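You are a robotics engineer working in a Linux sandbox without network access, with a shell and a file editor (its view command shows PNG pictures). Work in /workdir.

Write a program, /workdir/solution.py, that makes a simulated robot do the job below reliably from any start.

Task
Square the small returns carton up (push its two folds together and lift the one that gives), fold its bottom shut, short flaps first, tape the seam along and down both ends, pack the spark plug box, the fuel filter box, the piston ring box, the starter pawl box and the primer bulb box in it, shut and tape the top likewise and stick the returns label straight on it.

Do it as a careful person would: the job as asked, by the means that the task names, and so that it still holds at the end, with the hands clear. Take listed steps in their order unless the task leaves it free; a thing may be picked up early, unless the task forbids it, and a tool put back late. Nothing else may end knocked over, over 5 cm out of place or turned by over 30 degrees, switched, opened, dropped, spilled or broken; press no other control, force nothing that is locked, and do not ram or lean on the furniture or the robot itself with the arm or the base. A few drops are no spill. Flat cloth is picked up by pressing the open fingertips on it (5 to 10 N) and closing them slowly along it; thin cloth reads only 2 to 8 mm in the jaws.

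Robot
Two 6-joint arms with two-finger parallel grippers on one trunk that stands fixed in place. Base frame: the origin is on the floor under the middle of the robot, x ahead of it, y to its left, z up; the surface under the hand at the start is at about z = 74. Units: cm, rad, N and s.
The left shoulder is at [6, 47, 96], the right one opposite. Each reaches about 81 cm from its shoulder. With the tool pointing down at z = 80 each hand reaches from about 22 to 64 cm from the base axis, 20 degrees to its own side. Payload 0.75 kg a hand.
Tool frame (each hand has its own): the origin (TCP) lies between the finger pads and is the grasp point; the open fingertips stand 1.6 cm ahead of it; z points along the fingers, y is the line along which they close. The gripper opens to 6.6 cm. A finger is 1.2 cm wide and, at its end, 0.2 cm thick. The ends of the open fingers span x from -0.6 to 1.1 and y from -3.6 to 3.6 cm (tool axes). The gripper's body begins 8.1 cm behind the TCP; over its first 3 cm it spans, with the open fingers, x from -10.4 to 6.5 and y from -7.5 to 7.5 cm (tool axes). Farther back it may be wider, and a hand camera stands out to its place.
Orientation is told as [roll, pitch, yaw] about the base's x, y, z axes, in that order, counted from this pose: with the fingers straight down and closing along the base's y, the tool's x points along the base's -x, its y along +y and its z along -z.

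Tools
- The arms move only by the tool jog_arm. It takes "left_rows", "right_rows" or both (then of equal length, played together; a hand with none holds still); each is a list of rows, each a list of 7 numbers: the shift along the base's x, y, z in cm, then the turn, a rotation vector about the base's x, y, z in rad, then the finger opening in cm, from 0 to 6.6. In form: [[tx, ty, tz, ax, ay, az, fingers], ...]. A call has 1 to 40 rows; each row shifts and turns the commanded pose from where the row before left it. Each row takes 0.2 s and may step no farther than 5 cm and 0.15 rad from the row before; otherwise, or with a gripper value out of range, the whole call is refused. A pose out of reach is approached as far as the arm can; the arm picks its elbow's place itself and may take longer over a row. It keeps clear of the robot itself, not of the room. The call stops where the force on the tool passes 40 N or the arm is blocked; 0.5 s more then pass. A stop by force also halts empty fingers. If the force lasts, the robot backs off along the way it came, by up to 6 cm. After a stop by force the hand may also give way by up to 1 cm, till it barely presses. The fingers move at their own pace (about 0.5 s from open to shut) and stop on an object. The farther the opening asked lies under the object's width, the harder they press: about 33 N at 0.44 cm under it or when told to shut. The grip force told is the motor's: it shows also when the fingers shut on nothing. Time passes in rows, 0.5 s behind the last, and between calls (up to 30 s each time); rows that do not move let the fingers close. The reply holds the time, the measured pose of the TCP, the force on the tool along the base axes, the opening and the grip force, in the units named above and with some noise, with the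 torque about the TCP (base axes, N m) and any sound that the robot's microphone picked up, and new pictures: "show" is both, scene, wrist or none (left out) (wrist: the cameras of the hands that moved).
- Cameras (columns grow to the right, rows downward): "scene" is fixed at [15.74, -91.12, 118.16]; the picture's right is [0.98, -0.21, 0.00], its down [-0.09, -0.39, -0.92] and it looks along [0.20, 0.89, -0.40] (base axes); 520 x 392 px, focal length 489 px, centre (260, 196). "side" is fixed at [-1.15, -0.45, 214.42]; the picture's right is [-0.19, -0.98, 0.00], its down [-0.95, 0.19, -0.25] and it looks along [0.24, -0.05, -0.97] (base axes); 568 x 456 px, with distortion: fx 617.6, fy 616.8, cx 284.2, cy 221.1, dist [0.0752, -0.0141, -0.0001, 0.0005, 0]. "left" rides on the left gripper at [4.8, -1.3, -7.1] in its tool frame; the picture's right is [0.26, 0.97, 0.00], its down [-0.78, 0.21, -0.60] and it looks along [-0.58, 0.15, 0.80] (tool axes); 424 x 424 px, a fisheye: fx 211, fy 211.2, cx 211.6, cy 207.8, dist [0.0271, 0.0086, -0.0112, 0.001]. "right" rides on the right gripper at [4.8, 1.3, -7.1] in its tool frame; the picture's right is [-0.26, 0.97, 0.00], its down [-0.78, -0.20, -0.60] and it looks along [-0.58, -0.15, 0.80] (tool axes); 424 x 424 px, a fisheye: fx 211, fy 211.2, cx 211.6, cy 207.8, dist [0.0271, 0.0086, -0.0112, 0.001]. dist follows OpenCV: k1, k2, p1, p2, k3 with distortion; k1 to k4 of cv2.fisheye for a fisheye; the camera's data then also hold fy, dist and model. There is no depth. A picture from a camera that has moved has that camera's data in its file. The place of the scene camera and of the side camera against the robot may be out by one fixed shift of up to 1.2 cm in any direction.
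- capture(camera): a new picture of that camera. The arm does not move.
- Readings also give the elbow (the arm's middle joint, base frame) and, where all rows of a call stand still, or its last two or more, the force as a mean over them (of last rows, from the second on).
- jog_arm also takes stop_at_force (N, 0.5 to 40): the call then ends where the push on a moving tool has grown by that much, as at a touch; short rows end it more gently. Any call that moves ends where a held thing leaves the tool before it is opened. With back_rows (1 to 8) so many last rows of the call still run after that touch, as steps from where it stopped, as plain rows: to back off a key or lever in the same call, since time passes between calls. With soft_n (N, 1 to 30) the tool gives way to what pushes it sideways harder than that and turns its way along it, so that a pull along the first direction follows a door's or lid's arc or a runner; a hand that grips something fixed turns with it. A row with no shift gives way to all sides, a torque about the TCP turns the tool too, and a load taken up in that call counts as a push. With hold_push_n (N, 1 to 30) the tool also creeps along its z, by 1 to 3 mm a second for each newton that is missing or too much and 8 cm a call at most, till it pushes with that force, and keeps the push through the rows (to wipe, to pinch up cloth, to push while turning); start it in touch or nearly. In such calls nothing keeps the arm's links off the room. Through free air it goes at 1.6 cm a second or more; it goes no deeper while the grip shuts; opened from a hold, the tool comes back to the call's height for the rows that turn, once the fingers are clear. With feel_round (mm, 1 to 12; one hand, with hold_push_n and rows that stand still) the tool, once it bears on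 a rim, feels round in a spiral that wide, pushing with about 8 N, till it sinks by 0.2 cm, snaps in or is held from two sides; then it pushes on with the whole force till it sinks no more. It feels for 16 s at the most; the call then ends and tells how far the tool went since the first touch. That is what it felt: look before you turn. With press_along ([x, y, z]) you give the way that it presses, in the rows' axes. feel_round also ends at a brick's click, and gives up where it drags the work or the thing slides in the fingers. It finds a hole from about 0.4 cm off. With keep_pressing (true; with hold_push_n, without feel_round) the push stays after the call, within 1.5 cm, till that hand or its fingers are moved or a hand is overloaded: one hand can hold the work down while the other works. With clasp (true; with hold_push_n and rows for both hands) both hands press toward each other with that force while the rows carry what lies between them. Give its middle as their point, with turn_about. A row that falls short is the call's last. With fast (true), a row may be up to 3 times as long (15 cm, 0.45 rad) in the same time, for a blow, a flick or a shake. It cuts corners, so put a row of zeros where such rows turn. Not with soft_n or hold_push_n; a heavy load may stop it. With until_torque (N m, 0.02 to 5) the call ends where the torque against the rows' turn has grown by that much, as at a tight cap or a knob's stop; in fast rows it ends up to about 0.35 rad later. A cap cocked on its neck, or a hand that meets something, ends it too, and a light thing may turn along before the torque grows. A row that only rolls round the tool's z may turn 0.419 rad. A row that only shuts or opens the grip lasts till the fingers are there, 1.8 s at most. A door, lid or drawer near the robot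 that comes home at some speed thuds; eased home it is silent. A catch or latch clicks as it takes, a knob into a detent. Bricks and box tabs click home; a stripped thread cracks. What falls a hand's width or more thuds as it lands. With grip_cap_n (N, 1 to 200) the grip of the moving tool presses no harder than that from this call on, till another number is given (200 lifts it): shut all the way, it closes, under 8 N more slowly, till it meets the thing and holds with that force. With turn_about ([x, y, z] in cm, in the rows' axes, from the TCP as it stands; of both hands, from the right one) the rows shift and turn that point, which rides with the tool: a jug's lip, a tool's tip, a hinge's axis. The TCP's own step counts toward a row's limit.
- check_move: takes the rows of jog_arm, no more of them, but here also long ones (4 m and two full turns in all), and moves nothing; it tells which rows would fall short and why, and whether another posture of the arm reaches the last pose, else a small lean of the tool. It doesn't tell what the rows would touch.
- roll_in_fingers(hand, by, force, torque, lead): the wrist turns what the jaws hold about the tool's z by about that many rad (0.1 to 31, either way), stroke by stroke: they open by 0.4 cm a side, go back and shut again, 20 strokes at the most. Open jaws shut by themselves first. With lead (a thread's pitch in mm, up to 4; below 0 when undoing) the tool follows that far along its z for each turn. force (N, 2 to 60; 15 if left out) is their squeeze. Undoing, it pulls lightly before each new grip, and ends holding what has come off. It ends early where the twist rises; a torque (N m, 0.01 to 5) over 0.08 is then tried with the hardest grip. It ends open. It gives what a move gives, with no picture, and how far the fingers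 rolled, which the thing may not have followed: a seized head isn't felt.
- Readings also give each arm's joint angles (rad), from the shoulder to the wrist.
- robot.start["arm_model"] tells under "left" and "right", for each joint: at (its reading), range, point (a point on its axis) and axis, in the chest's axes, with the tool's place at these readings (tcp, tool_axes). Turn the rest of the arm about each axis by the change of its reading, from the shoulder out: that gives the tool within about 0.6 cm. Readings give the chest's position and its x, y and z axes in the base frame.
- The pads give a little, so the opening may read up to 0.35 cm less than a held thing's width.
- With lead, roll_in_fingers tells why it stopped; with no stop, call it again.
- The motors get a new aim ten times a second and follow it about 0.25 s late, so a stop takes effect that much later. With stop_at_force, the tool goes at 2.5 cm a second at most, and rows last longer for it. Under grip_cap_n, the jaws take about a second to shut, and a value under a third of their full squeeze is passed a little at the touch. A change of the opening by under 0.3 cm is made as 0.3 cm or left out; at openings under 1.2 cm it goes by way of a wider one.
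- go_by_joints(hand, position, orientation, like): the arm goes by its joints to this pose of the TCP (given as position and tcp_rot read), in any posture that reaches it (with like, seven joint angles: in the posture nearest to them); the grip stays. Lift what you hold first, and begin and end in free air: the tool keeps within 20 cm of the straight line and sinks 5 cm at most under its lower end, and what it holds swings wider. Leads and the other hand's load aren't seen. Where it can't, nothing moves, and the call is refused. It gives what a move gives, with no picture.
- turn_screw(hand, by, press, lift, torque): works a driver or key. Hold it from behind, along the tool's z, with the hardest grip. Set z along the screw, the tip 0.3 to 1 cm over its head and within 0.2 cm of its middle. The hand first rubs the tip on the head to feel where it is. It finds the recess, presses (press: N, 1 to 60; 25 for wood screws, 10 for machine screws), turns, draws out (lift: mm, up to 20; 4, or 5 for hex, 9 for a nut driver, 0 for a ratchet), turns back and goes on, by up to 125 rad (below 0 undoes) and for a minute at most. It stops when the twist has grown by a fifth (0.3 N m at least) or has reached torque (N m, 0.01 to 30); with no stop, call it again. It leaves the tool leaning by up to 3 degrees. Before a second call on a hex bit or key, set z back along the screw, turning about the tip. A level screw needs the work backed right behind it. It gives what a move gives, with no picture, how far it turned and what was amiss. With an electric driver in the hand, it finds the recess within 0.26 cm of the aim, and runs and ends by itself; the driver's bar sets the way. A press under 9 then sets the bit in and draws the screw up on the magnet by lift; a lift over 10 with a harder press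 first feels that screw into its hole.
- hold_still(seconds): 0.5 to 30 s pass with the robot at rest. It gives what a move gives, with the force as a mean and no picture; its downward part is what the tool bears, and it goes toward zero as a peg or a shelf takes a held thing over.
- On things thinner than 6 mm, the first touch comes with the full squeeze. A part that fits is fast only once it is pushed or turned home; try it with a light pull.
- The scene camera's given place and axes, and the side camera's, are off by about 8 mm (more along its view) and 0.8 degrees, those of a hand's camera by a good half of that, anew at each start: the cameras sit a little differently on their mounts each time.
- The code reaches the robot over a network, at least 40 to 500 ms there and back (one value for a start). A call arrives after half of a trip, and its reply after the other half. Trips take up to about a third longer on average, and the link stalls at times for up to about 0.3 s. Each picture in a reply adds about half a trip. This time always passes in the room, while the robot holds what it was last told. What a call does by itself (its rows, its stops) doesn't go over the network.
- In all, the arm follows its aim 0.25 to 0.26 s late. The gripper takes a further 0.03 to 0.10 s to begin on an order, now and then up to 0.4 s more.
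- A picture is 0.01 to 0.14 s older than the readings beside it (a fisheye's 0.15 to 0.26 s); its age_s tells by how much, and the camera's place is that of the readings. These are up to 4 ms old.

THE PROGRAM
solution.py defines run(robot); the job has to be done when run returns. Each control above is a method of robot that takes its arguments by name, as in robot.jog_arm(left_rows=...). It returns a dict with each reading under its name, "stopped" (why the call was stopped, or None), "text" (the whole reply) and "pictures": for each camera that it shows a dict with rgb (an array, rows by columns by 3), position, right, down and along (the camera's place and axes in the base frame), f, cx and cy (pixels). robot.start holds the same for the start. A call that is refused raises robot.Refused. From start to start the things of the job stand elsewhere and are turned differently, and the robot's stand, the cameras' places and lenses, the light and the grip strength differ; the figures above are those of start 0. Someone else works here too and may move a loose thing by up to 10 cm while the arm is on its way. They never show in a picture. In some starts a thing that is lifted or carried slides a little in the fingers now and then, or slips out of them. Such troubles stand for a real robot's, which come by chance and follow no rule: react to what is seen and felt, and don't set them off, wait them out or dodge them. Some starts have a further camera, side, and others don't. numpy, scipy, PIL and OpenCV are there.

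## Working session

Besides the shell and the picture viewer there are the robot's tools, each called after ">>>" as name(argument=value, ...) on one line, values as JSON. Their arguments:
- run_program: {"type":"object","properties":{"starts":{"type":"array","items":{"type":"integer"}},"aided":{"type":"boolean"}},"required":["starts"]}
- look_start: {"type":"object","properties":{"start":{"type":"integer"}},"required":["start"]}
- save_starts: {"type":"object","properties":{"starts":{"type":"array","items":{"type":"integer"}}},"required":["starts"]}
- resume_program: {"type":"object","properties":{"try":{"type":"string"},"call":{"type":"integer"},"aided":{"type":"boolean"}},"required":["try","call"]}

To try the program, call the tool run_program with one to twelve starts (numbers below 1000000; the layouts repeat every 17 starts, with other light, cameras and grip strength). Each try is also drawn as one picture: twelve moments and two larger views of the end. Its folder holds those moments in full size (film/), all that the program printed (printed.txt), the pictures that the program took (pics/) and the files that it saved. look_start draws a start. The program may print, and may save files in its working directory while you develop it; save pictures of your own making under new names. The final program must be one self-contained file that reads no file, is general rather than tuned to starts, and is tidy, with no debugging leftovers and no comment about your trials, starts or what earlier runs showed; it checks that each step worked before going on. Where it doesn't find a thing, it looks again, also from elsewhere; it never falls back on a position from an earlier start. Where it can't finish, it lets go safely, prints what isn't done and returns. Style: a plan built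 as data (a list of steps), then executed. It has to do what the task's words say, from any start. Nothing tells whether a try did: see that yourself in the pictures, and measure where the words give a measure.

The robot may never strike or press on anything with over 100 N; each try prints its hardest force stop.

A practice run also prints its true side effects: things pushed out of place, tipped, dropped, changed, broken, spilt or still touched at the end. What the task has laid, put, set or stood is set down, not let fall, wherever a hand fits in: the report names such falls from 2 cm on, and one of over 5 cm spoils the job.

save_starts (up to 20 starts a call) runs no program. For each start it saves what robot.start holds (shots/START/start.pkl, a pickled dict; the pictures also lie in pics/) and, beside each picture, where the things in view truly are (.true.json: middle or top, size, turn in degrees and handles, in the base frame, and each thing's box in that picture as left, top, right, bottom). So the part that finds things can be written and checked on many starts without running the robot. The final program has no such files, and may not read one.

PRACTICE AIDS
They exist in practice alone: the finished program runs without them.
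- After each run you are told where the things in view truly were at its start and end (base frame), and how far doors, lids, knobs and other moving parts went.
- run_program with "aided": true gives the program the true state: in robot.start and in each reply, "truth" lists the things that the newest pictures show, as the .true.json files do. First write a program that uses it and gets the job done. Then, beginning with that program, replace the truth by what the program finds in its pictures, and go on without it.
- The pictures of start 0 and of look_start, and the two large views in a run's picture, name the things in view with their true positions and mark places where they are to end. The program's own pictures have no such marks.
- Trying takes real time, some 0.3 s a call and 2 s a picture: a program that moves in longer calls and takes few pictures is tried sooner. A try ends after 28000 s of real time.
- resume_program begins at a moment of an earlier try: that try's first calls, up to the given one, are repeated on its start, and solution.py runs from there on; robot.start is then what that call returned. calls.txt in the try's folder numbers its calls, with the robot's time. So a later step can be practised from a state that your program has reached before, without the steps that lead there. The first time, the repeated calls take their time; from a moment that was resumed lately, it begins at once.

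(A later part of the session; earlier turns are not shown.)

```bash
cd /workdir && cat src/d1_camera.py src/d2_fit.py
```

```text
# ---------------------------------------------------------------- the hands' cameras

MAT_HALF, MAT_GRID = vec(16, 21), 2.0


def sample(image, pixels):
    """The image's values at these pixels (column, row); zero outside it."""
    flat = np.clip(pixels.reshape(-1, 2), -9, 999).astype(np.float32)
    rows = np.vstack([flat, np.zeros((1024 - len(flat) % 1024, 2), np.float32)]).reshape(-1, 1024, 2)
    values = cv2.remap(image, rows, None, cv2.INTER_LINEAR).reshape(-1, *image.shape[2:])
    return values[:len(flat)].reshape(pixels.shape[:-1] + image.shape[2:])


def ramp(value, zero, one):
    return np.clip((value - zero) / (one - zero), 0, 1)


def shades(tone):
    """From the logarithms of red, green and blue: how light a colour is, how red against green, and how yellow against blue."""
    r, g, b = np.moveaxis(tone, -1, 0)
    return (r + g + b) / 3, r - g, g - b


class View:
    """A picture of a hand's fisheye camera, and where that camera truly was."""

    def __init__(self, arm, other, picture):
        self.arm, self.other = copy.copy(arm), copy.copy(other)
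        rgb = cv2.GaussianBlur(picture['rgb'].astype(np.float32), (0, 0), 0.6) + 10
        self.tone = np.log(rgb)
        self.slopes = [cv2.Sobel(rgb, -1, *order, scale=1 / 8) for order in ((1, 0), (0, 1))]
        self.focal, self.centre, self.dist = vec(picture['f'], picture['fy']), vec(picture['cx'], picture['cy']), np.array(picture['dist'])
        p, R = arm.told
        axes = Rotation.from_matrix(np.column_stack([picture['right'], picture['down'], picture['along']])).as_matrix()
        self.seat = R.T @ (picture['position'] - p), R.T @ axes
        self.place()
        self.mask()

    def place(self):
        (p, R), mount = self.arm.pose, self.arm.mount
        self.p, self.R = p + R @ (self.seat[0] + mount[3:]), R @ turned(mount[:3]) @ self.seat[1]

    def stretch(self, angle):
        k, square = self.dist, angle * angle
        return 1 + square * (k[0] + square * (k[1] + square * (k[2] + square * k[3])))

    def project(self, points):
        q = (points - self.p) @ self.R
        aside = np.hypot(q[..., 0], q[..., 1]) + 1e-9
        angle = np.minimum(np.arctan2(aside, q[..., 2]), 1.5)
        return q[..., :2] * (angle * self.stretch(angle) / aside)[..., None] * self.focal + self.centre

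    def rays(self, pixels):
        m = (pixels - self.centre) / self.focal
        radius = angle = np.linalg.norm(m, axis=-1, keepdims=True) + 1e-9
        for _ in range(4):
            angle = radius / self.stretch(angle)
        return np.concatenate([m / radius * np.sin(angle), np.cos(angle)], -1) @ self.R.T

    def on_level(self, pixels, z):
        """Where these pixels' rays come down to a height."""
        rays = self.rays(pixels)
        return self.p + rays * ((z - self.p[2]) / np.minimum(rays[..., 2:], -0.02))

    def normals(self, points, along):
        """For points on lines: their pixels, and the picture's direction square to each line."""
        pixels = self.project(points)
        t = self.project(points + 0.05 * along) - pixels
        return pixels, t[..., ::-1] * vec(-1, 1) / (np.linalg.norm(t, axis=-1, keepdims=True) + 1e-9)

    def blank(self, points):
        """Leaves out of the picture what a convex thing with these points covers."""
        points = points[(points - self.p) @ self.R[:, 2] > 0]
        if len(points):
            hull = cv2.convexHull(self.project(points).astype(np.int32))
            cv2.fillConvexPoly(self.clear, hull, 0)
            cv2.polylines(self.clear, [hull], True, 0, 11)

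    def mask(self):
        """Marks what is clear to see: all but the picture's rim, the hand's own fingers and the other arm."""
        self.clear = np.zeros(self.tone.shape[:2], np.float32)
        cv2.circle(self.clear, self.centre.astype(int), int(1.08 * self.focal[0]), 1, -1)
        self.clear[[0, -1]] = self.clear[:, [0, -1]] = 0
        (p, R), other, fingers = self.arm.pose, self.other, hand_points(self.arm.opening + 0.01)[:108]
        for side in (-1, 1):
            self.blank(p + fingers[fingers[:, 1] * side > 0] @ R.T)
        for solid in arm_solids(other.hand, other.joints + other.offset, other.opening):
            self.blank(solid.corners())


def is_mat(tone):
    light, red, yellow = shades(tone)
    return ramp(red, -0.1, -0.25) * ramp(yellow, -0.1, 0) * ramp(light, 3.2, 3.6)


def is_warm(tone):
    light, red, _ = shades(tone)
    return ramp(red, 0, 0.06) * ramp(light, 3.9, 4.2)


def mat_outline(view):
    """Pixels on the edge of the green in a picture, and a step outward from each."""
    green = cv2.GaussianBlur(cv2.morphologyEx(is_mat(view.tone), cv2.MORPH_CLOSE, np.ones((5, 5))), (0, 0), 2)
    pixels = np.vstack([np.zeros((0, 1, 2))] + [c for c in cv2.findContours(np.uint8(green > 0.5), cv2.RETR_LIST, cv2.CHAIN_APPROX_NONE)[0] if len(c) > 60])[::4, 0]
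    out = np.column_stack([sample(green, pixels - d) - sample(green, pixels + d) for d in np.eye(2)])
    out /= np.linalg.norm(out, axis=1, keepdims=True) + 1e-9
    keep = (is_warm(sample(view.tone, pixels + 4 * out)) > 0.5) & (sample(view.clear, pixels + 4 * out) > 0.9)
    return pixels[keep], out[keep]


def mat_edges(view, outline, middle):
    """Pairs the outline's pixels with the mat's four edges: points from the mat's middle, their pixels and the picture's normals there."""
    pixels, out = outline
    at = view.on_level(pixels, MAT) - middle
    along = view.on_level(pixels + out[:, ::-1] * vec(-1, 1), MAT) - middle - at
    across = np.abs(along[:, 1::-1]) > 0.95 * np.linalg.norm(along, axis=1, keepdims=True)
    outward = (view.on_level(pixels + out, MAT) - middle - at)[:, :2] * at[:, :2] > 0
    keep = (across & outward & (np.abs(np.abs(at[:, :2]) - MAT_HALF) < 12) & (np.abs(at[:, 1::-1]) < MAT_HALF[::-1] + 8)).any(1)
    at[:, :2] = np.where(across, np.sign(at[:, :2]) * MAT_HALF, at[:, :2])
    return at[keep], pixels[keep], view.normals(at[keep] + middle, along[keep])[1]


def mat_lines(view, middle, reach):
    """Finds the mat's printed lines and its edges near where they should be, and tells them like mat_edges."""
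    points, ways = [], []
    for k, way in enumerate((EX, EY)):
        for a in np.arange(-MAT_HALF[k], MAT_HALF[k] + 0.1, MAT_GRID):
            row = [a * way + b * (EX + EY - way) for b in np.arange(1 - MAT_HALF[1 - k], MAT_HALF[1 - k], MAT_GRID)]
            points, ways = points + row, ways + [way * (1 if a > 0 else -1)] * len(row)
    points, ways, steps = np.array(points), np.array(ways), np.linspace(-reach - 0.3, reach + 0.3, 21)
    along, rim = np.cross(EZ, ways), (np.abs(points[:, :2]) == MAT_HALF).any(1)
    pixels = view.project(middle + points[:, None, None] + steps[:, None, None] * ways[:, None, None] + vec(-0.45, -0.15, 0.15, 0.45)[:, None] * along[:, None, None])
    tone = sample(view.tone, pixels).mean(2)
    light, green = np.exp(tone[..., :2]).mean(2), is_mat(tone)
    response = np.where(rim[:, None], np.gradient(light, axis=1), light - (light[:, :1] + light[:, -1:]) / 2)
    best = response[:, 1:-1].argmax(1) + 1
    a, b, c = np.take_along_axis(response, best[:, None] + (-1, 0, 1), 1).T
    shift = steps[best] + (steps[1] - steps[0]) * np.clip((a - c) / (2 * (a - 2 * b + c) - 1e-9), -1, 1)
    keep = (b > 4) & (green[:, 0] > 0.8) & np.where(rim, is_warm(tone[:, -1]) > 0.8, (green[:, -1] > 0.8) & (green.min(1) > 0.1))
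    keep &= (sample(view.clear, pixels).min((1, 2)) > 0.9) & (np.linalg.norm(pixels[:, 0, 0] - pixels[:, -1, 0], axis=1) > 7 * (reach + 0.3))
    return points[keep], *view.normals(middle + points[keep] + shift[keep, None] * ways[keep], along[keep])


def calibrate(views):
    """From pictures of the mat: each arm's flaws, the mat's middle, and how well they fit in pixels."""
    spread = np.r_[FLAWS, FLAWS, 8, 8]
    outlines = [mat_outline(view) for view in views]
    guess = np.median(np.vstack([view.on_level(pixels, MAT) for view, (pixels, _) in zip(views, outlines)]), axis=0)

    def apply(x):
        flaws = dict(zip(HANDS, (x * spread)[:-2].reshape(2, -1)))
        for view in views:
            view.arm.calibrate(flaws[view.arm.hand])
            view.place()
        return flaws, guess + vec(*(x * spread)[-2:], 0)

    def misfits(x):
        middle = apply(x)[1]
        return np.concatenate([((view.project(at + middle) - pixels) * normals).sum(1) for view, (at, pixels, normals) in zip(views, pairs)])

    x = np.zeros(len(spread))
    for scale, reach in ((30, 0), (15, 0), (8, 0), (4, 0), (2, 0), (1.5, 0), (1.5, 0.6), (1, 0.5), (0.6, 0.4), (0.6, 0.4)):
        middle = apply(x)[1]
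        pairs = [mat_lines(view, middle, reach) if reach else mat_edges(view, outline, middle) for view, outline in zip(views, outlines)]
        J = np.column_stack([misfits(x + 1e-3 * d) for d in np.eye(len(x))])
        r, step = misfits(x), np.zeros(len(x))
        J = (J - r[:, None]) / 1e-3
        for _ in range(8):
            weights = 0.2 / (scale ** 2 + (r + J @ step) ** 2)
            step = -np.linalg.solve(J.T @ (J * weights[:, None]) + np.eye(len(x)), J.T @ (r * weights) + x)
        x = x + step
    r = misfits(x)
    return *apply(x), np.median(np.abs(r)) if len(r) > 500 else 9.0


# ---------------------------------------------------------------- fitting shapes to pictures

def seen_marks(view, parts, watched):
    """The marks on the watched parts' edges that this picture shows: a function from the parts to their points, and their directions."""
    marks = {k: parts[k].marks(view.p, 5 * norm(parts[k].p - view.p) / view.focal[0]) for k in watched}
    points = lambda parts: np.vstack([parts[k].p + local * parts[k].half @ parts[k].R.T for k, (local, _) in marks.items()])
    owner = np.repeat(np.arange(len(marks)), [len(local) for local, _ in marks.values()])
    at = points(parts)
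    seen = sample(view.clear, view.project(at)) > 0.9
    for k, part in parts.items():
        seen &= ~part.hides(view.p, at) | np.array([other == k for other in marks])[owner]
    along = np.vstack([way @ parts[k].R.T for k, (_, way) in marks.items()])
    return lambda parts: points(parts)[seen], along[seen], np.array([parts[k].p for k in marks])[owner[seen]]


def edges_across(view, pixels, normals, reach, colour):
    """For lines across the marks, from outside to inside in half pixels: how clearly an edge of a thing of this colour lies at each place."""
    at = pixels[:, None] + np.arange(-reach, reach + 0.1, 0.5)[:, None] * normals[:, None]
    along = normals[:, None, ::-1] * vec(-1, 1)
    sx, sy = (sum(sample(slope, at + t * along) for t in (-1.5, 0, 1.5)) / 3 for slope in view.slopes)
    nx, ny = normals.T[..., None, None].astype(np.float32)
    across, aside, tone = sx * nx + sy * ny, sy * nx - sx * ny, sample(view.tone, at)
    steep = np.linalg.norm(across, axis=-1)
    peak = (steep >= np.roll(steep, 1, 1)) & (steep > np.roll(steep, -1, 1))
    contrast = np.maximum(0, steep - 2 * np.linalg.norm(aside, axis=-1)) / np.exp(tone).mean(-1)
    found = peak * contrast / (contrast + 0.04) * (0.3 + 0.7 * np.roll(colour(tone), -5, 1)) * sample(view.clear, at)
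    found[:, :2] = found[:, -5:] = 0
    return found


def fit(views, model, x, spread, colour, watched=None, rounds=(1, 0.35, 0.12)):
    """The values near x at which the edges of model(x), a dict of solids, lie best on edges in the pictures.
    Tells them, the share of the marks that find an edge, and how many marks there are."""
    rng, x, spread = np.random.default_rng(0), np.array(x, float), np.array(spread, float)
    for share in rounds:
        parts, nudged = model(x), [model(x + 0.01 * share * spread * d) for d in np.eye(len(x))]
        lines = []
        for view in views:
            points, along, middles = seen_marks(view, parts, watched or list(parts))
            pixels, normals = view.normals(points(parts), along)
            normals *= np.where(((view.project(middles) - pixels) * normals).sum(1) < 0, -1, 1)[:, None]
            lines.append((view, pixels, normals, np.column_stack([((view.project(points(other)) - pixels) * normals).sum(1) * 100 for other in nudged])))
        J = np.vstack([line[3] for line in lines])
        if len(J) < 8:
            return x, 0.0, len(J)
        travel = np.percentile(np.linalg.norm(J, axis=1), 85)
        reach, width = int(min(2.2 * travel, 34)) + 6, np.clip(travel / 6, 0.9, 2.5)
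        found = np.vstack([edges_across(*line[:3], reach, colour) for line in lines if len(line[1])])
        table = np.max([np.roll(found, k, 1) * math.exp(-0.5 * (k / 2 / width) ** 2) for k in range(-int(5 * width), int(5 * width) + 1)], axis=0)
        table[:, [0, -1]] = 0
        support = lambda tries: table[np.arange(len(J)), np.clip(np.rint(2 * (tries @ J.T + reach)).astype(int), 0, 4 * reach)].mean(1)
        tries = rng.normal(size=(12 * 4 ** min(len(x), 4), len(x)))
        for blur in (0.3, 0.2, 0.12, 0.07, 0.04, 0.02):
            best = tries[np.argsort(0.004 * (tries ** 2).sum(1) - support(tries))[:10]]
            tries = np.vstack([best, np.repeat(best, 5 * len(x), axis=0) + blur * rng.normal(size=(50 * len(x), len(x)))])
        x = x + best[0] * share * spread
    return x, float(support(best[:1])[0]), len(J)


def search(views, colour, shape, height, low, high, turns, count=3, skip=()):
    """The likeliest places and turns, between two corners of the table, of a patch of this colour whose shape is that of these solids."""
    cell = 0.4
    grid = np.stack(np.meshgrid(np.arange(low[0], high[0], cell), np.arange(low[1], high[1], cell), [height], indexing='ij'), -1)[:, :, 0]
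    weights = [sample(view.clear, view.project(grid)) / ((grid - view.p) ** 2).sum(-1) ** 2 for view in views]
    plan = sum(w * colour(sample(view.tone, view.project(grid))) for view, w in zip(views, weights)) / (sum(weights) + 1e-12)
    for solid in skip:
        plan *= solid.distance(grid * vec(1, 1, 0) + solid.p[2] * EZ) > 1
    steps = cell * np.arange(-1, 1.001, 1 / int((max(np.abs(solid.corners()).max() for solid in shape) + 4) / cell))
    steps = steps / (steps[1] - steps[0]) * cell
    stencil = np.stack(np.meshgrid(steps, steps, [0], indexing='ij'), -1)[:, :, 0]
    scores = []
    for turn in turns:
        away = np.min([solid.distance(stencil @ rot(EZ, turn) + solid.p[2] * EZ) for solid in shape], axis=0)
        inside, round_it = away < 0, (away > 0.6) & (away < 2.5)
        scores.append(cv2.filter2D(plan, -1, inside / inside.sum() - 1.3 * round_it / round_it.sum(), borderType=cv2.BORDER_CONSTANT))
    scores, places = np.array(scores), []
    for _ in range(count):
        k, i, j = np.unravel_index(scores.argmax(), scores.shape)
        places.append((vec(*grid[i, j, :2], turns[k]), scores[k, i, j]))
        scores[:, np.linalg.norm(grid - grid[i, j], axis=-1) < 4] = -1
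    return places


def best_fit(views, model, starts, spread, colour, enough, watched=None):
    """Fits from one start after the other, till enough of the marks find an edge."""
    best = None, -1, 0
    for x in starts:
        best = max(best, fit(views, model, x, spread, colour, watched), key=lambda result: result[1])
        if best[1] > enough:
            break
    return best


# ---------------------------------------------------------------- what the things look like

def is_white(tone):
    light, red, yellow = shades(tone)
    return ramp(red + yellow, 0.24, 0.14) * ramp(red + yellow, -0.2, -0.1) * ramp(light, 4.6, 5.0)


def is_card(tone):
    _, red, yellow = shades(tone)
    return ramp(yellow, 0.2, 0.28) * ramp(red, 0.05, 0.13)


def is_red(tone):
    _, red, yellow = shades(tone)
    return ramp(red - yellow, 0.15, 0.4)


def is_green(tone):
    _, red, yellow = shades(tone)
    return ramp(yellow - red, 0.15, 0.35) * ramp(red, 0.05, -0.05)


def is_blue(tone):
    return ramp(shades(tone)[2], -0.03, -0.15)


def is_yellow(tone):
    _, red, yellow = shades(tone)
    return ramp(yellow - red, 0.2, 0.4) * ramp(red, 0, 0.08)


def is_gun(tone):
    return np.maximum(is_red(tone), is_card(tone))


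def flat_carton(x):
    n = heading(x[2] + 90)
    return Carton(vec(x[0], x[1], MAT + 0.61), np.column_stack([n, EZ, np.cross(n, EZ)]), 2)


def placed(c, x):
    """The carton moved on the table to x: its middle, its turn and, where given, the angle between its walls."""
    moved = copy.copy(c)
    moved.p, moved.R, moved.angle = vec(x[0], x[1], c.p[2]), rot(EZ, x[2]) @ c.R, x[3] if len(x) > 3 else c.angle
    return moved


def folded(c, flap, angle):
    moved = copy.copy(c)
    moved.flaps = {**c.flaps, flap: angle}
    return moved


def gun_parts(p, G):
    return {'handle': Solid(p + G @ vec(-8.74, -1.77, 0.05), G, (12.75, 2.0, 3.1)), 'roll': Drum(p + G @ vec(3.65, 0.95, 0.15), G, (10.85, 10.85, 4.77)),
            'hub': Drum(p + G @ vec(3.65, 0.95, 2.56), G, (7.58, 7.58, 0.2)), 'roller': Drum(p + G @ ROLLER, G, (2.34, 2.34, 5.0))}


def lying(x, height):
    return vec(x[0], x[1], height), rot(EZ, x[2])


class Kind:
    """How a thing looks as it lies at x (its place and turn): its solids, its colour, its top's height and the turns that it may have."""

    def __init__(self, shape, colour, height, turns, printed=False):
        self.shape, self.colour, self.height, self.turns = shape, colour, height, turns
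        self.rim = (lambda tone: np.maximum(colour(tone), 0.7 * is_white(tone))) if printed else colour

    def refit(self, views, x, doubt=1.0):
        spread = vec(0.6, 0.6, min(9, 40 / max(solid.half.max() for solid in self.shape(x).values())))
        return fit(views, self.shape, x, spread * doubt, self.rim)[:2]

    def find(self, views, low, high, skip):
        """Searches the table between two corners: the thing's place and turn, and the share of its edges that are seen."""
        solids = list(self.shape(np.zeros(3)).values())
        others = (-30, 30, 90) if len(solids) == 1 and solids[0].half[0] < 1.3 * solids[0].half[1] else ()
        fits = [(*self.refit(views, x + turn * EZ), score) for x, score in search(views, self.colour, solids, self.height, low, high, self.turns, skip=skip)
                for turn in (0, *others) if score > 0.1]
        return max(fits, key=lambda result: result[1] + result[2] / 2, default=(None, 0))[:2]


def box_kind(size, colour):
    return Kind(lambda x: {'box': Solid(*lying(x, TABLE + size[2] / 2), size)}, colour, TABLE + size[2] - 0.3, range(0, 180, 15), True)


KINDS = {'flat carton': Kind(lambda x: {key: solid for key, solid in flat_carton(x).panels().items() if {key, key[0]} & {'back', 'left'}},
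                             is_card, MAT + 1, range(-50, 51, 5)),
         'tape gun': Kind(lambda x: gun_parts(*lying(x, TABLE + GUN_HALF)), is_gun, TABLE + 4.5, range(-60, 81, 10)),
         'label': Kind(lambda x: {'label': Solid(*lying(x, FEEDER_TOP), (*LABEL, 0.02))}, is_white, FEEDER_TOP, range(-70, 71, 10)),
         **{name: box_kind(size, colour) for (name, size), colour in zip(BOXES.items(), (is_yellow, is_green, is_red, is_blue, is_white))}}


def find_carton(views, c, flaps):
    """The standing carton near where it is thought to be, with the angles of these flaps, and the share of its edges that are seen."""
    loose = 8 if max(c.flaps.values()) < 45 else 2
    steady = [key for key in c.panels() if key not in flaps]
    starts = [vec(*c.p[:2], 0, c.angle) + d for d in [0] + [s * d for d in np.diag([0, 0, 16, 2 * loose])[2:] for s in (-1, 1)]]
    x = best_fit(views, lambda x: placed(c, x).panels(), starts, (1.2, 1.2, 7, loose), is_card, 0.38, steady)[0]
    c = placed(c, x)
    for flap in flaps:
        tries = [fit(views, lambda x: folded(c, flap, x[0]).panels(), [c.flaps[flap] + d], [5], is_card, [flap], (1, 0.3)) for d in (0, -12, 12, -24)]
        angle = max(tries, key=lambda result: (result[1] - 0.15) * result[2] - 0.1 * abs(result[0][0] - c.flaps[flap]))[0][0]
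        c = folded(c, flap, angle)
    x, support, _ = fit(views, lambda x: placed(c, x).panels(), vec(*c.p[:2], 0, c.angle), (1.2, 1.2, 7, loose), is_card, rounds=(0.15,))
    return placed(c, x), support


def find_held_gun(views, pose, held, around):
    """How the gun lies in the hand at this pose, near how it is thought to, and the share of its edges that are seen."""
    def in_hand(x):
        turn = turned(np.radians(x[3:]))
        return x[:3] + turn @ held[0], turn @ held[1]

    def model(x):
        roller, G = in_hand(x)
        G = pose[1] @ G
        return {**gun_parts(pose[0] + pose[1] @ roller - G @ ROLLER, G), **around}

    x, support, _ = fit(views, model, np.zeros(6), (0.4, 0.12, 0.35, 1.5, 3, 1.2), is_gun, ['handle', 'roll', 'hub', 'roller'], (1, 0.5, 0.25, 0.1))
    return in_hand(x), support
```

```bash
cd /workdir && cat src/d3_eyes.py src/f_plan.py dev/aid.py mk.sh
```

```text
# ---------------------------------------------------------------- looking

# Poses from which both hands look at the mat: the way and lean of the fingers, their spin, their distance, and whether the wrist is bent back.
TOUR = ((35, 40, 0, 26, False), (110, 25, -60, 26, False), (95, 55, 30, 34, False),
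        (95, 55, -150, 34, True), (35, 40, -120, 26, True), (35, 40, 90, 26, True))
# Poses from which the right hand looks over its side of the table: the place, and the way that the fingers lean. The left hand mirrors them.
SURVEY = (((36, -35, 100), EY), ((50, -33, 97), EX))
WIDER_SURVEY = (((42, -18, 104), EX), ((30, -42, 95), EX), ((48, -44, 95), EY))
WORKSPACE = vec(14, -64), vec(78, 64)


class Eyes:
    """Finds the things in the pictures of the hands' cameras, and keeps where they were last seen."""

    def __init__(self, hands):
        self.hands = hands
        self.mat = None
        self.places = {}

    def views(self, *hands):
        H = self.hands
        return [View(H[hand], H[HANDS[hand == 'left']], H.call('capture', camera=hand)['pictures'][hand]) for hand in hands or HANDS]

    def survey(self, poses, hands=HANDS):
        views = []
        for place, way in poses:
            mirrors = {hand: vec(1, SIDE[hand], 1) for hand in hands}
            self.hands.swing(**{hand: (place * mirror, tool(leaning(way * mirror, 8), x=-EX), OPEN) for hand, mirror in mirrors.items()})
            views += self.views(*hands)
        return views

    def calibrate(self):
        """Looks at the mat from many poses to learn how the arms and cameras are off, and tells all that was seen."""
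        views = []
        for middle in (vec(42, 0, MAT), vec(39, 3, MAT)):
            for way, lean, spin, distance, bent in TOUR:
                fingers = {hand: leaning(heading(SIDE[hand] * way), lean) for hand in HANDS}
                self.hands.swing(bent=bent, **{hand: (middle - distance * z, rot(z, SIDE[hand] * spin) @ tool(z, x=-EZ), OPEN) for hand, z in fingers.items()})
                views += self.views()
            views += self.survey(SURVEY)
            flaws, mat, misfit = calibrate(views)
            if misfit < 0.3:
                break
        else:
            raise Failed('the mat is not seen well enough')
        self.mat = mat
        for hand in HANDS:
            self.hands[hand].adopt(flaws[hand])
        for view in views:
            view.other.calibrate(flaws[view.other.hand])
            view.mask()
        return views

    def solids(self, but=()):
        """The things on the table, as they were last seen."""
        solids = [solid for name, x in self.places.items() if name not in but for solid in KINDS[name].shape(x).values()]
        if 'label' in self.places and 'label' not in but:
            p, R = lying(self.places['label'], (TABLE + FEEDER_TOP) / 2)
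            solids.append(Solid(p + 2.6 * R[:, 0], R, (12, 12, FEEDER_TOP - TABLE)))
        return solids

    def obstacles(self):
        """The robot's own deck, the table with its things, and the leaning board behind the mat."""
        mat, lean = vec(38, 2, MAT) if self.mat is None else self.mat, rot(EY, 30)
        return [Solid(vec(-13, 0, 63.3), np.eye(3), (60, 160, 40)), Solid(mat + vec(21, 0, -10.2 + 8 * (not self.places)), np.eye(3), (80, 200, 20)),
                Solid(mat + vec(18, 2, 0) + 15 * lean[:, 2], lean, (0.5, 46, 30))] + self.solids()

    def spot(self, name, views, near=None):
        """Looks for a thing in these pictures, near a place or all over the table, and notes where it lies. Tells whether it is there."""
        low, high = WORKSPACE if near is None else (near[:2] - 16, near[:2] + 16)
        skip = self.solids(but=[name]) + [Solid(self.mat, np.eye(3), (31, 41, 1))] * (KINDS[name].colour is is_green)
        x, support = KINDS[name].find(views, low, high, skip)
        if support > 0.3:
            self.places[name] = x
        return support > 0.3

    def find(self, name, views=()):
        """Finds a thing in the pictures given, or else looks round for it."""
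        if views and self.spot(name, views):
            return
        views = self.survey(SURVEY)
        if not self.spot(name, views) and not self.spot(name, views + self.survey(WIDER_SURVEY)):
            raise Failed('the %s is not to be seen' % name)

    def still_there(self, name, *hands):
        """Looks at a thing again and notes where it is now. Tells whether it lay about where it was thought to."""
        views, old = self.views(*hands), self.places[name]
        x, support = KINDS[name].refit(views, old, 0.6)
        if support > 0.35:
            self.places[name] = x
        elif not self.spot(name, views, old):
            self.find(name)
            return False
        new = self.places[name]
        return norm((new - old)[:2]) < 1.5 and abs(wrap(new[2] - old[2])) < 12

    def carton(self, c, flaps):
        views = self.views()
        found, support = find_carton(views, c, flaps)
        return found

    def held_gun(self, held, around):
        found, support = find_held_gun(self.views(), self.hands['right'].pose, held, around)
        return found


# ---------------------------------------------------------------- the plan

PLAN = [
    ('get ready', get_ready),
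    ('slide', slide_carton),
    ('open', push_folds),
    ('stand', stand_up),
    ('square', square_up),
    ('short1', fold_short_flaps),
    ('swing', turn_carton, SEAM),
    ('long1', fold_long_flaps),
    ('gun1', take_gun),
    ('hold1', hold_seam),
    ('tape1', tape_seam),
    ('back1', return_gun),
    ('round1', turn_carton, SEAM, True),
    ('gun1b', take_gun),
    ('hold1b', hold_seam),
    ('tape1b', tape_seam),
    ('back1b', return_gun),
    ('straight', turn_carton, 90),
    ('over', turn_over),
    ('swing2', turn_carton, SEAM),
    ('spread', spread_flaps),
    *((name, pack_box, name) for name in SLOTS),
    ('short2', fold_short_flaps),
    ('long2', fold_long_flaps),
    ('gun2', take_gun),
    ('hold2', hold_seam),
    ('tape2', tape_seam),
    ('back2', return_gun),
    ('round2', turn_carton, SEAM, True),
    ('gun2b', take_gun),
    ('hold2b', hold_seam),
    ('tape2b', tape_seam),
    ('back2b', return_gun),
    ('label1', take_label),
    ('label2', stick_label),
]
import pickle, glob, os, time, traceback
np.set_printoptions(precision=1, suppress=True, linewidth=250)
MOCK = False
class Log:
    calls = 0; step = ''; views = {}; looks = []; notes = []; last_views = []; near = {}; file = None; truth = {}
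def log(*a):
    if MOCK:
        if Log.loud: print(*a)
        return
    if Log.file is None: Log.file = open('log.txt', 'w')
    print(*a, file=Log.file, flush=True)
def note(*a):
    t = ' '.join(map(str, a)); Log.notes.append(t); log('  *', t)
def names(r): return {t['name'].replace('small returns ', ''): t for t in r.get('truth') or []}
_call = Hands.call
def call(self, name, **a):
    Log.calls += 1
    try: r = _call(self, name, **a)
    except Failed as e: note('REFUSED', name, str(e)[:120]); raise
    Log.last = r if 'left_tcp_rot' in r else {**Log.last, **r}; Log.truth = names(r)
    if name in ('jog_arm', 'go_by_joints', 'hold_still'):
        s = []
        for h in HANDS:
            if h + '_rows' in a or a.get('hand') == h:
                A = self[h]; (p, R), (q, S) = A.aim, A.pose
                s.append('%s%s e%s r%.0f F%s o%.2f' % (h[0], q, q - p, math.degrees(norm(rotvec(S @ R.T))), np.round(A.force).astype(int), A.opening))
        extra = [l for l in r['text'].split('\n') if not l.startswith(('time', 'left_', 'right_', 'chest', 'left joints', 'right joints', 'truth', 'stops so far', 'stopped in'))]
        log('#%d t%.0f' % (Log.calls, r['time']), name[:3], ' '.join(s), r['stopped'] or '', ' | '.join(extra)[:200])
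        odd = [l for l in extra if l and (not l.startswith('heard') or set(re.findall('[a-z]+', l)) - {'heard', 'rip', 'snap'})]
        if r['stopped'] or odd: note('#%d' % Log.calls, (r['stopped'] or '')[:60], ' | '.join(odd)[:80])
    return r
Hands.call = call
_solve = Hands.solve
def solve(self, hand, pose, near):
    q, m = inverse(hand, *pose, near)
    if m < 0 or np.abs(q - near).max() > 0.7: log('WARN', hand, pose[0], 'margin %.2f' % m, near, q)
    return _solve(self, hand, pose, near)
Hands.solve = solve
_swing = Hands.swing
def swing(self, *a, **k):
    Log.rooms = []; t = time.process_time(); r = _swing(self, *a, **k)
    if len(Log.rooms) > 1: log('   detour', len(Log.rooms), '%.1f -> %.1f' % (Log.rooms[0], max(Log.rooms)), '%.1fs' % (time.process_time() - t))
    if max(Log.rooms) < -0.5: note('tight swing %.1f' % max(Log.rooms))
    return r
_room = Hands.room
def room(self, *a):
    Log.rooms.append(_room(self, *a)); return Log.rooms[-1]
Hands.room = room
Hands.swing = swing

def views(self, *hands):
    out, Log.last_views = [], []
    for h in hands or HANDS:
        if MOCK: continue
        H = self.hands; pic = H.call('capture', camera=h)['pictures'][h]; out.append(View(H[h], H[HANDS[h == 'left']], pic))
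        Log.views[Log.calls] = dict(step=Log.step, hand=h, picture={k: v for k, v in pic.items() if k != 'rgb'}, arms={k: pack(H[k]) for k in HANDS}, truth=Log.truth, mat=self.mat,
                                    carton=pack(Log.job.carton), held=Log.job.held, sum=int(pic['rgb'].sum()))
        Log.last_views.append(Log.calls); log('#%d view %s' % (Log.calls, h))
    return out
Eyes.views = views
def seen():
    T = {}
    for n in Log.last_views: T.update(Log.views[n]['truth'])
    return T
def true_carton(c, T):
    c = copy.deepcopy(c); seam0 = azimuth(c.seam)
    if len([n for n in T if n.startswith('carton') and 'leaflet' not in n]) < 4: return None
    for w in ('left', 'right', 'back'):
        t = T.get('carton %s wall' % w)
        if t and c.angle > 30:
            if (np.array(t['centre']) - c.p) @ c.wall(w)[1] < 0: c = c.facing(seam0 + 180)
            break
    ang = [t['now'] if 'back' not in n else 180 - t['now'] for n, t in T.items() if n.endswith(' wall')]
    if ang: c.angle = float(np.mean(ang))
    for w in WALLS:
        for e, en in ((-1, 'bottom'), (1, 'top')):
            t = T.get('carton %s %s flap' % (w, en))
            if t: c.flaps[w, e] = t['now']
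    p0, R0 = c.p, c.R
    def res(x):
        c.p, c.R = p0 + x[:3], turned(x[3:]) @ R0; r = list(x * 1e-3); P = c.panels()
        for w in WALLS:
            t = T.get('carton %s wall' % w)
            if t: r += list(P[w].p - t['centre'])
            for e, en in ((-1, 'bottom'), (1, 'top')):
                t = T.get('carton %s %s flap' % (w, en))
                if t: r += list(c.flap(w, e)[0] - t['pivot']) + list(P[w, e].p - t['centre'])
        return r
    r = least_squares(res, np.zeros(6)); res(r.x)
    return c.facing(seam0)
def tell(c): return '%s az%.1f a%.1f tilt%.0f %s' % (c.p, azimuth(c.R[:, 0]), c.angle, math.degrees(math.acos(min(1, abs(c.R[2, 2])))), ' '.join('%s%s%d' % (w[0], 'bt'[e > 0], a) for (w, e), a in c.flaps.items() if abs(a) > 2))
_find_carton = find_carton
def find_carton(views, c, flaps, *a, **k):
    if MOCK: return c, 0.5
    r, s = _find_carton(views, c, flaps, *a, **k); t = true_carton(r, seen())
    Log.looks.append(dict(kind='carton', step=Log.step, views=Log.last_views, guess=pack(c), flaps=flaps, found=pack(r), support=s, true=pack(t)))
    log('   SEEN', tell(r), 'support %.2f' % s, '\n   TRUE', t and tell(t), '\n   GUESS', tell(c))
    if t:
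        e = (r.p - t.p - Log.shift)[:2]; dy = wrap(azimuth(r.seam) - azimuth(t.seam)); df = max([r.flaps[f] - t.flaps[f] for f in flaps], key=abs, default=0)
        Log.notes.append('a%.0f' % t.angle + ''.join('/%.0f' % t.flaps[f] for f in flaps))
        if norm(e) > 0.5 or abs(dy) > 2.5 or abs(r.angle - t.angle) > 4 or abs(df) > 4: note('MISSEEN', e, 'yaw%.0f ang%.0f flap%.0f s%.2f' % (dy, r.angle - t.angle, df, s))
    return r, s
def true_gun(T, prior):
    t = T.get('red tape gun')
    if not t or 'handles' not in t: return None
    c = np.array(t['centre'], float); h = np.array(t['handles'][0], float)
    def res(x):
        G = turned(x) @ prior
        return [*((c + G @ vec(-9.34, -1.70, 0) - h) / 0.05), (math.degrees(math.acos(np.clip(G[2, 2], -1, 1))) - t.get('tilt', 0)) / 0.3,
                wrap(azimuth(G[:, 0]) - t['yaw']) / 0.3 * math.hypot(G[0, 0], G[1, 0]), *(x / 0.5)]
    return c + Log.shift, turned(least_squares(res, vec(0.01, 0.01, 0.01)).x) @ prior
_find_held_gun = find_held_gun
def find_held_gun(views, pose, held, around):
    if MOCK: return held, 0.5
    r, s = _find_held_gun(views, pose, held, around); q, S = pose; t = true_gun(seen(), S @ r[1])
    t = t and (S.T @ (t[0] + t[1] @ ROLLER - q), S.T @ t[1])
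    Log.looks.append(dict(kind='gun', step=Log.step, views=Log.last_views, guess=held, pose=pose, found=r, support=s, true=t, around=pack(Log.job.carton)))
    f = lambda h: h and '%s %s' % (h[0], np.degrees(rotvec(h[1] * vec(1, -1, -1))))
    log('   HELD', f(r), 'support %.2f' % s, 'true', f(t))
    if t and norm(t[0] - r[0]) > 0.5: note('GUN MISSEEN', r[0] - t[0], 's%.2f' % s)
    return (t if t and TRUE_GUN else r), s
Log.shift = np.zeros(3)
TRUE_NAME = {'tape gun': 'red tape gun', 'label': 'returns label'}
def thing_error(name, x, T):
    if name == 'flat carton':
        t = T.get('carton back wall'); return t and vec(*(flat_carton(x).panels()['back'].p - t['centre'] - Log.shift)[:2], wrap(x[2] - azimuth(-np.array(t['axis'])), 180))
    t = T.get(TRUE_NAME.get(name, name))
    return t and vec(*(x[:2] - t['centre'][:2] - Log.shift[:2]), wrap(x[2] - t['yaw'] - 90 * (name == 'label'), 90 if name[:2] in ('pi', 'pr') else 180))
_still = Eyes.still_there
def still_there(self, name, *hands):
    if MOCK: return True
    old = self.places[name]; r = _still(self, name, *hands); e = thing_error(name, self.places[name], seen())
    Log.looks.append(dict(kind='thing', name=name, step=Log.step, views=Log.last_views, guess=old, found=self.places[name], places=dict(self.places)))
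    log('   THING', name, old, '->', self.places[name], 'error', e)
    if e is not None and (norm(e[:2]) > 0.4 or abs(e[2]) > 3): note('THING MISSEEN', name, e)
    if not r: note('moved', name[:6], self.places[name] - old)
    return r
Eyes.still_there = still_there
_refit = Kind.refit
def refit(self, *a):
    r = _refit(self, *a)
    if len(a) > 2: log('   refit support %.2f' % r[1])
    return r
Kind.refit = refit
def after_ready(job):
    T = {}
    for v in Log.views.values(): T.update(v['truth'])
    E = {n: thing_error(n, x, T) for n, x in job.eyes.places.items()}
    if E.get('tape gun') is not None: Log.shift = vec(*np.median([e[:2] for e in E.values() if e is not None], axis=0), 0)
    log('   mat', job.eyes.mat, 'shift', Log.shift, job.eyes.places, E, {h: (np.degrees(job.hands[h].offset), job.hands[h].mount[3:], job.hands[h].foot) for h in HANDS})
    note('mat', job.eyes.mat[:2].round(), *['MIS %s %s' % (n, e - Log.shift) for n, e in E.items() if e is not None and (norm((e - Log.shift)[:2]) > 0.4 or abs(e[2]) > 3)])
_go = Roller.go
def go(self, *points, **k):
    m = _go(self, *points, **k); job = self.job
    if MOCK: return m
    line = '     cmd %s aside %.1f kin %s Mz %.2f' % (np.array(points[-1]), self.aside, np.round(m, 2).tolist(), job.hands['right'].pose[1][:, 2] @ Log.last['right_moment'])
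    if TRACE:
        job.eyes.views('left'); T = seen(); t = true_gun(T, job.hands['right'].pose[1] @ job.held[1]); c = true_carton(job.carton, T)
        if t and c: d = t[0] + t[1] @ ROLLER - c.top - Log.shift; line += ' true %s carton moved %s %.1f' % (np.round([d @ c.seam, d[2], d @ c.across], 2).tolist(), c.p + Log.shift - job.carton.p, azimuth(c.seam) - azimuth(job.carton.seam))
    log(line)
    return m
Roller.go = go

def key(r): return '%08.2f_%s' % (r['time'], '_'.join('%.0f' % v for v in (*r['left_position'], *r['right_position'])))
def pack(v):
    if type(v).__name__ in globals() and type(v) is globals()[type(v).__name__] and hasattr(v, '__dict__'):
        return ('@', type(v).__name__, {k: pack(x) for k, x in v.__dict__.items() if k not in ('robot', 'obstacles')})
    if isinstance(v, dict): return {k: pack(x) for k, x in v.items()}
    if isinstance(v, list): return [pack(x) for x in v]
    return copy.deepcopy(v)
def unpack(v):
    if isinstance(v, tuple) and len(v) == 3 and isinstance(v[0], str) and v[0] == '@':
        o = object.__new__(globals()[v[1]]); o.__dict__.update({k: unpack(x) for k, x in v[2].items()}); return o
    if isinstance(v, dict): return {k: unpack(x) for k, x in v.items()}
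    if isinstance(v, list): return [unpack(x) for x in v]
    return v
def thaw(job, state):
    robot = job.hands.robot; fresh = {h: job.hands[h].__dict__ for h in HANDS}
    job.__dict__.update(unpack(state).__dict__); job.hands.robot = robot; job.hands.obstacles = job.obstacles; job.eyes.hands = job.hands
    for h, a in job.hands.arms.items():
        for k, v in fresh[h].items(): a.__dict__.setdefault(k, v)
        a.read(robot.start)
def run(robot):
    Log.last = robot.start; done = -1; job = Job(robot)
    if robot.start['time'] > 0.5:
        fs = sorted(glob.glob('/workdir/state/*.pkl'), key=lambda f: (f.split('/')[-1][9:-4] != key(robot.start)[9:], abs(float(f.split('/')[-1][:8]) - robot.start['time']), -os.path.getmtime(f)))
        state, name, Log.calls, Log.shift = pickle.load(open(fs[0], 'rb'))
        print('resumed after', name, fs[0].split('/')[-1] == key(robot.start) + '.pkl')
        thaw(job, state); done = [s[0] for s in PLAN].index(name)
    Log.hands = job.hands; Log.job = job; Log.sent0 = {h: job.hands[h].sent for h in HANDS}; out = []
    for name, step, *args in PLAN[done + 1:]:
        Log.step, Log.notes = name, []
        try: execute(job, name, step, args) if 'execute' in globals() else step(job, *args)
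        except Exception as e:
            log(traceback.format_exc()); out.append('\nFAILED %s #%d: %r %s' % (name, Log.calls, e, '; '.join(Log.notes))); break
        if name == PLAN[0][0] and not MOCK: after_ready(job)
        if MOCK: Log.notes += ['%s%.1f' % kv for kv in Log.near.items() if kv[1] < 1.5]; Log.near = {}
        else:
            job.hands.call('hold_still', seconds=0.5)
            pickle.dump((pack(job), name, Log.calls, Log.shift), open('/workdir/state/%s.pkl' % key(Log.last), 'wb'))
        log('== %s: call %d t%.0f' % (name, Log.calls, Log.last['time']))
        if Log.notes: out.append('%s[%s]' % (name[:7], '; '.join(Log.notes)))
        if name == STOP: break
    print(' '.join(out), 'END %s #%d t%.0f' % (name, Log.calls, Log.last['time']))
    if not MOCK: pickle.dump((Log.views, Log.looks, Log.shift), open('views.pkl', 'wb'))
_best_grasp = best_grasp
def best_grasp(job, name):
    t = time.process_time(); r = _best_grasp(job, name); log('   grasp', r, '%.1fs' % (time.process_time() - t))
    if MOCK and (r[1][0] % 90 or r[1][1] != 24 or r[1][2] or r[2]): note(*r[1], 'B' * r[2])
    return r
#!/bin/bash
# ./mk.sh STOP [TRACE] [TRUE_GUN] [extra files]: the practice build
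stop=$1; trace=${2:-0}; gun=${3:-0}; shift 3
cat src/[a-f]*.py "$@" dev/aid.py > solution.py
echo "STOP, TRACE, TRUE_GUN = '$stop', $trace, $gun" >> solution.py
```

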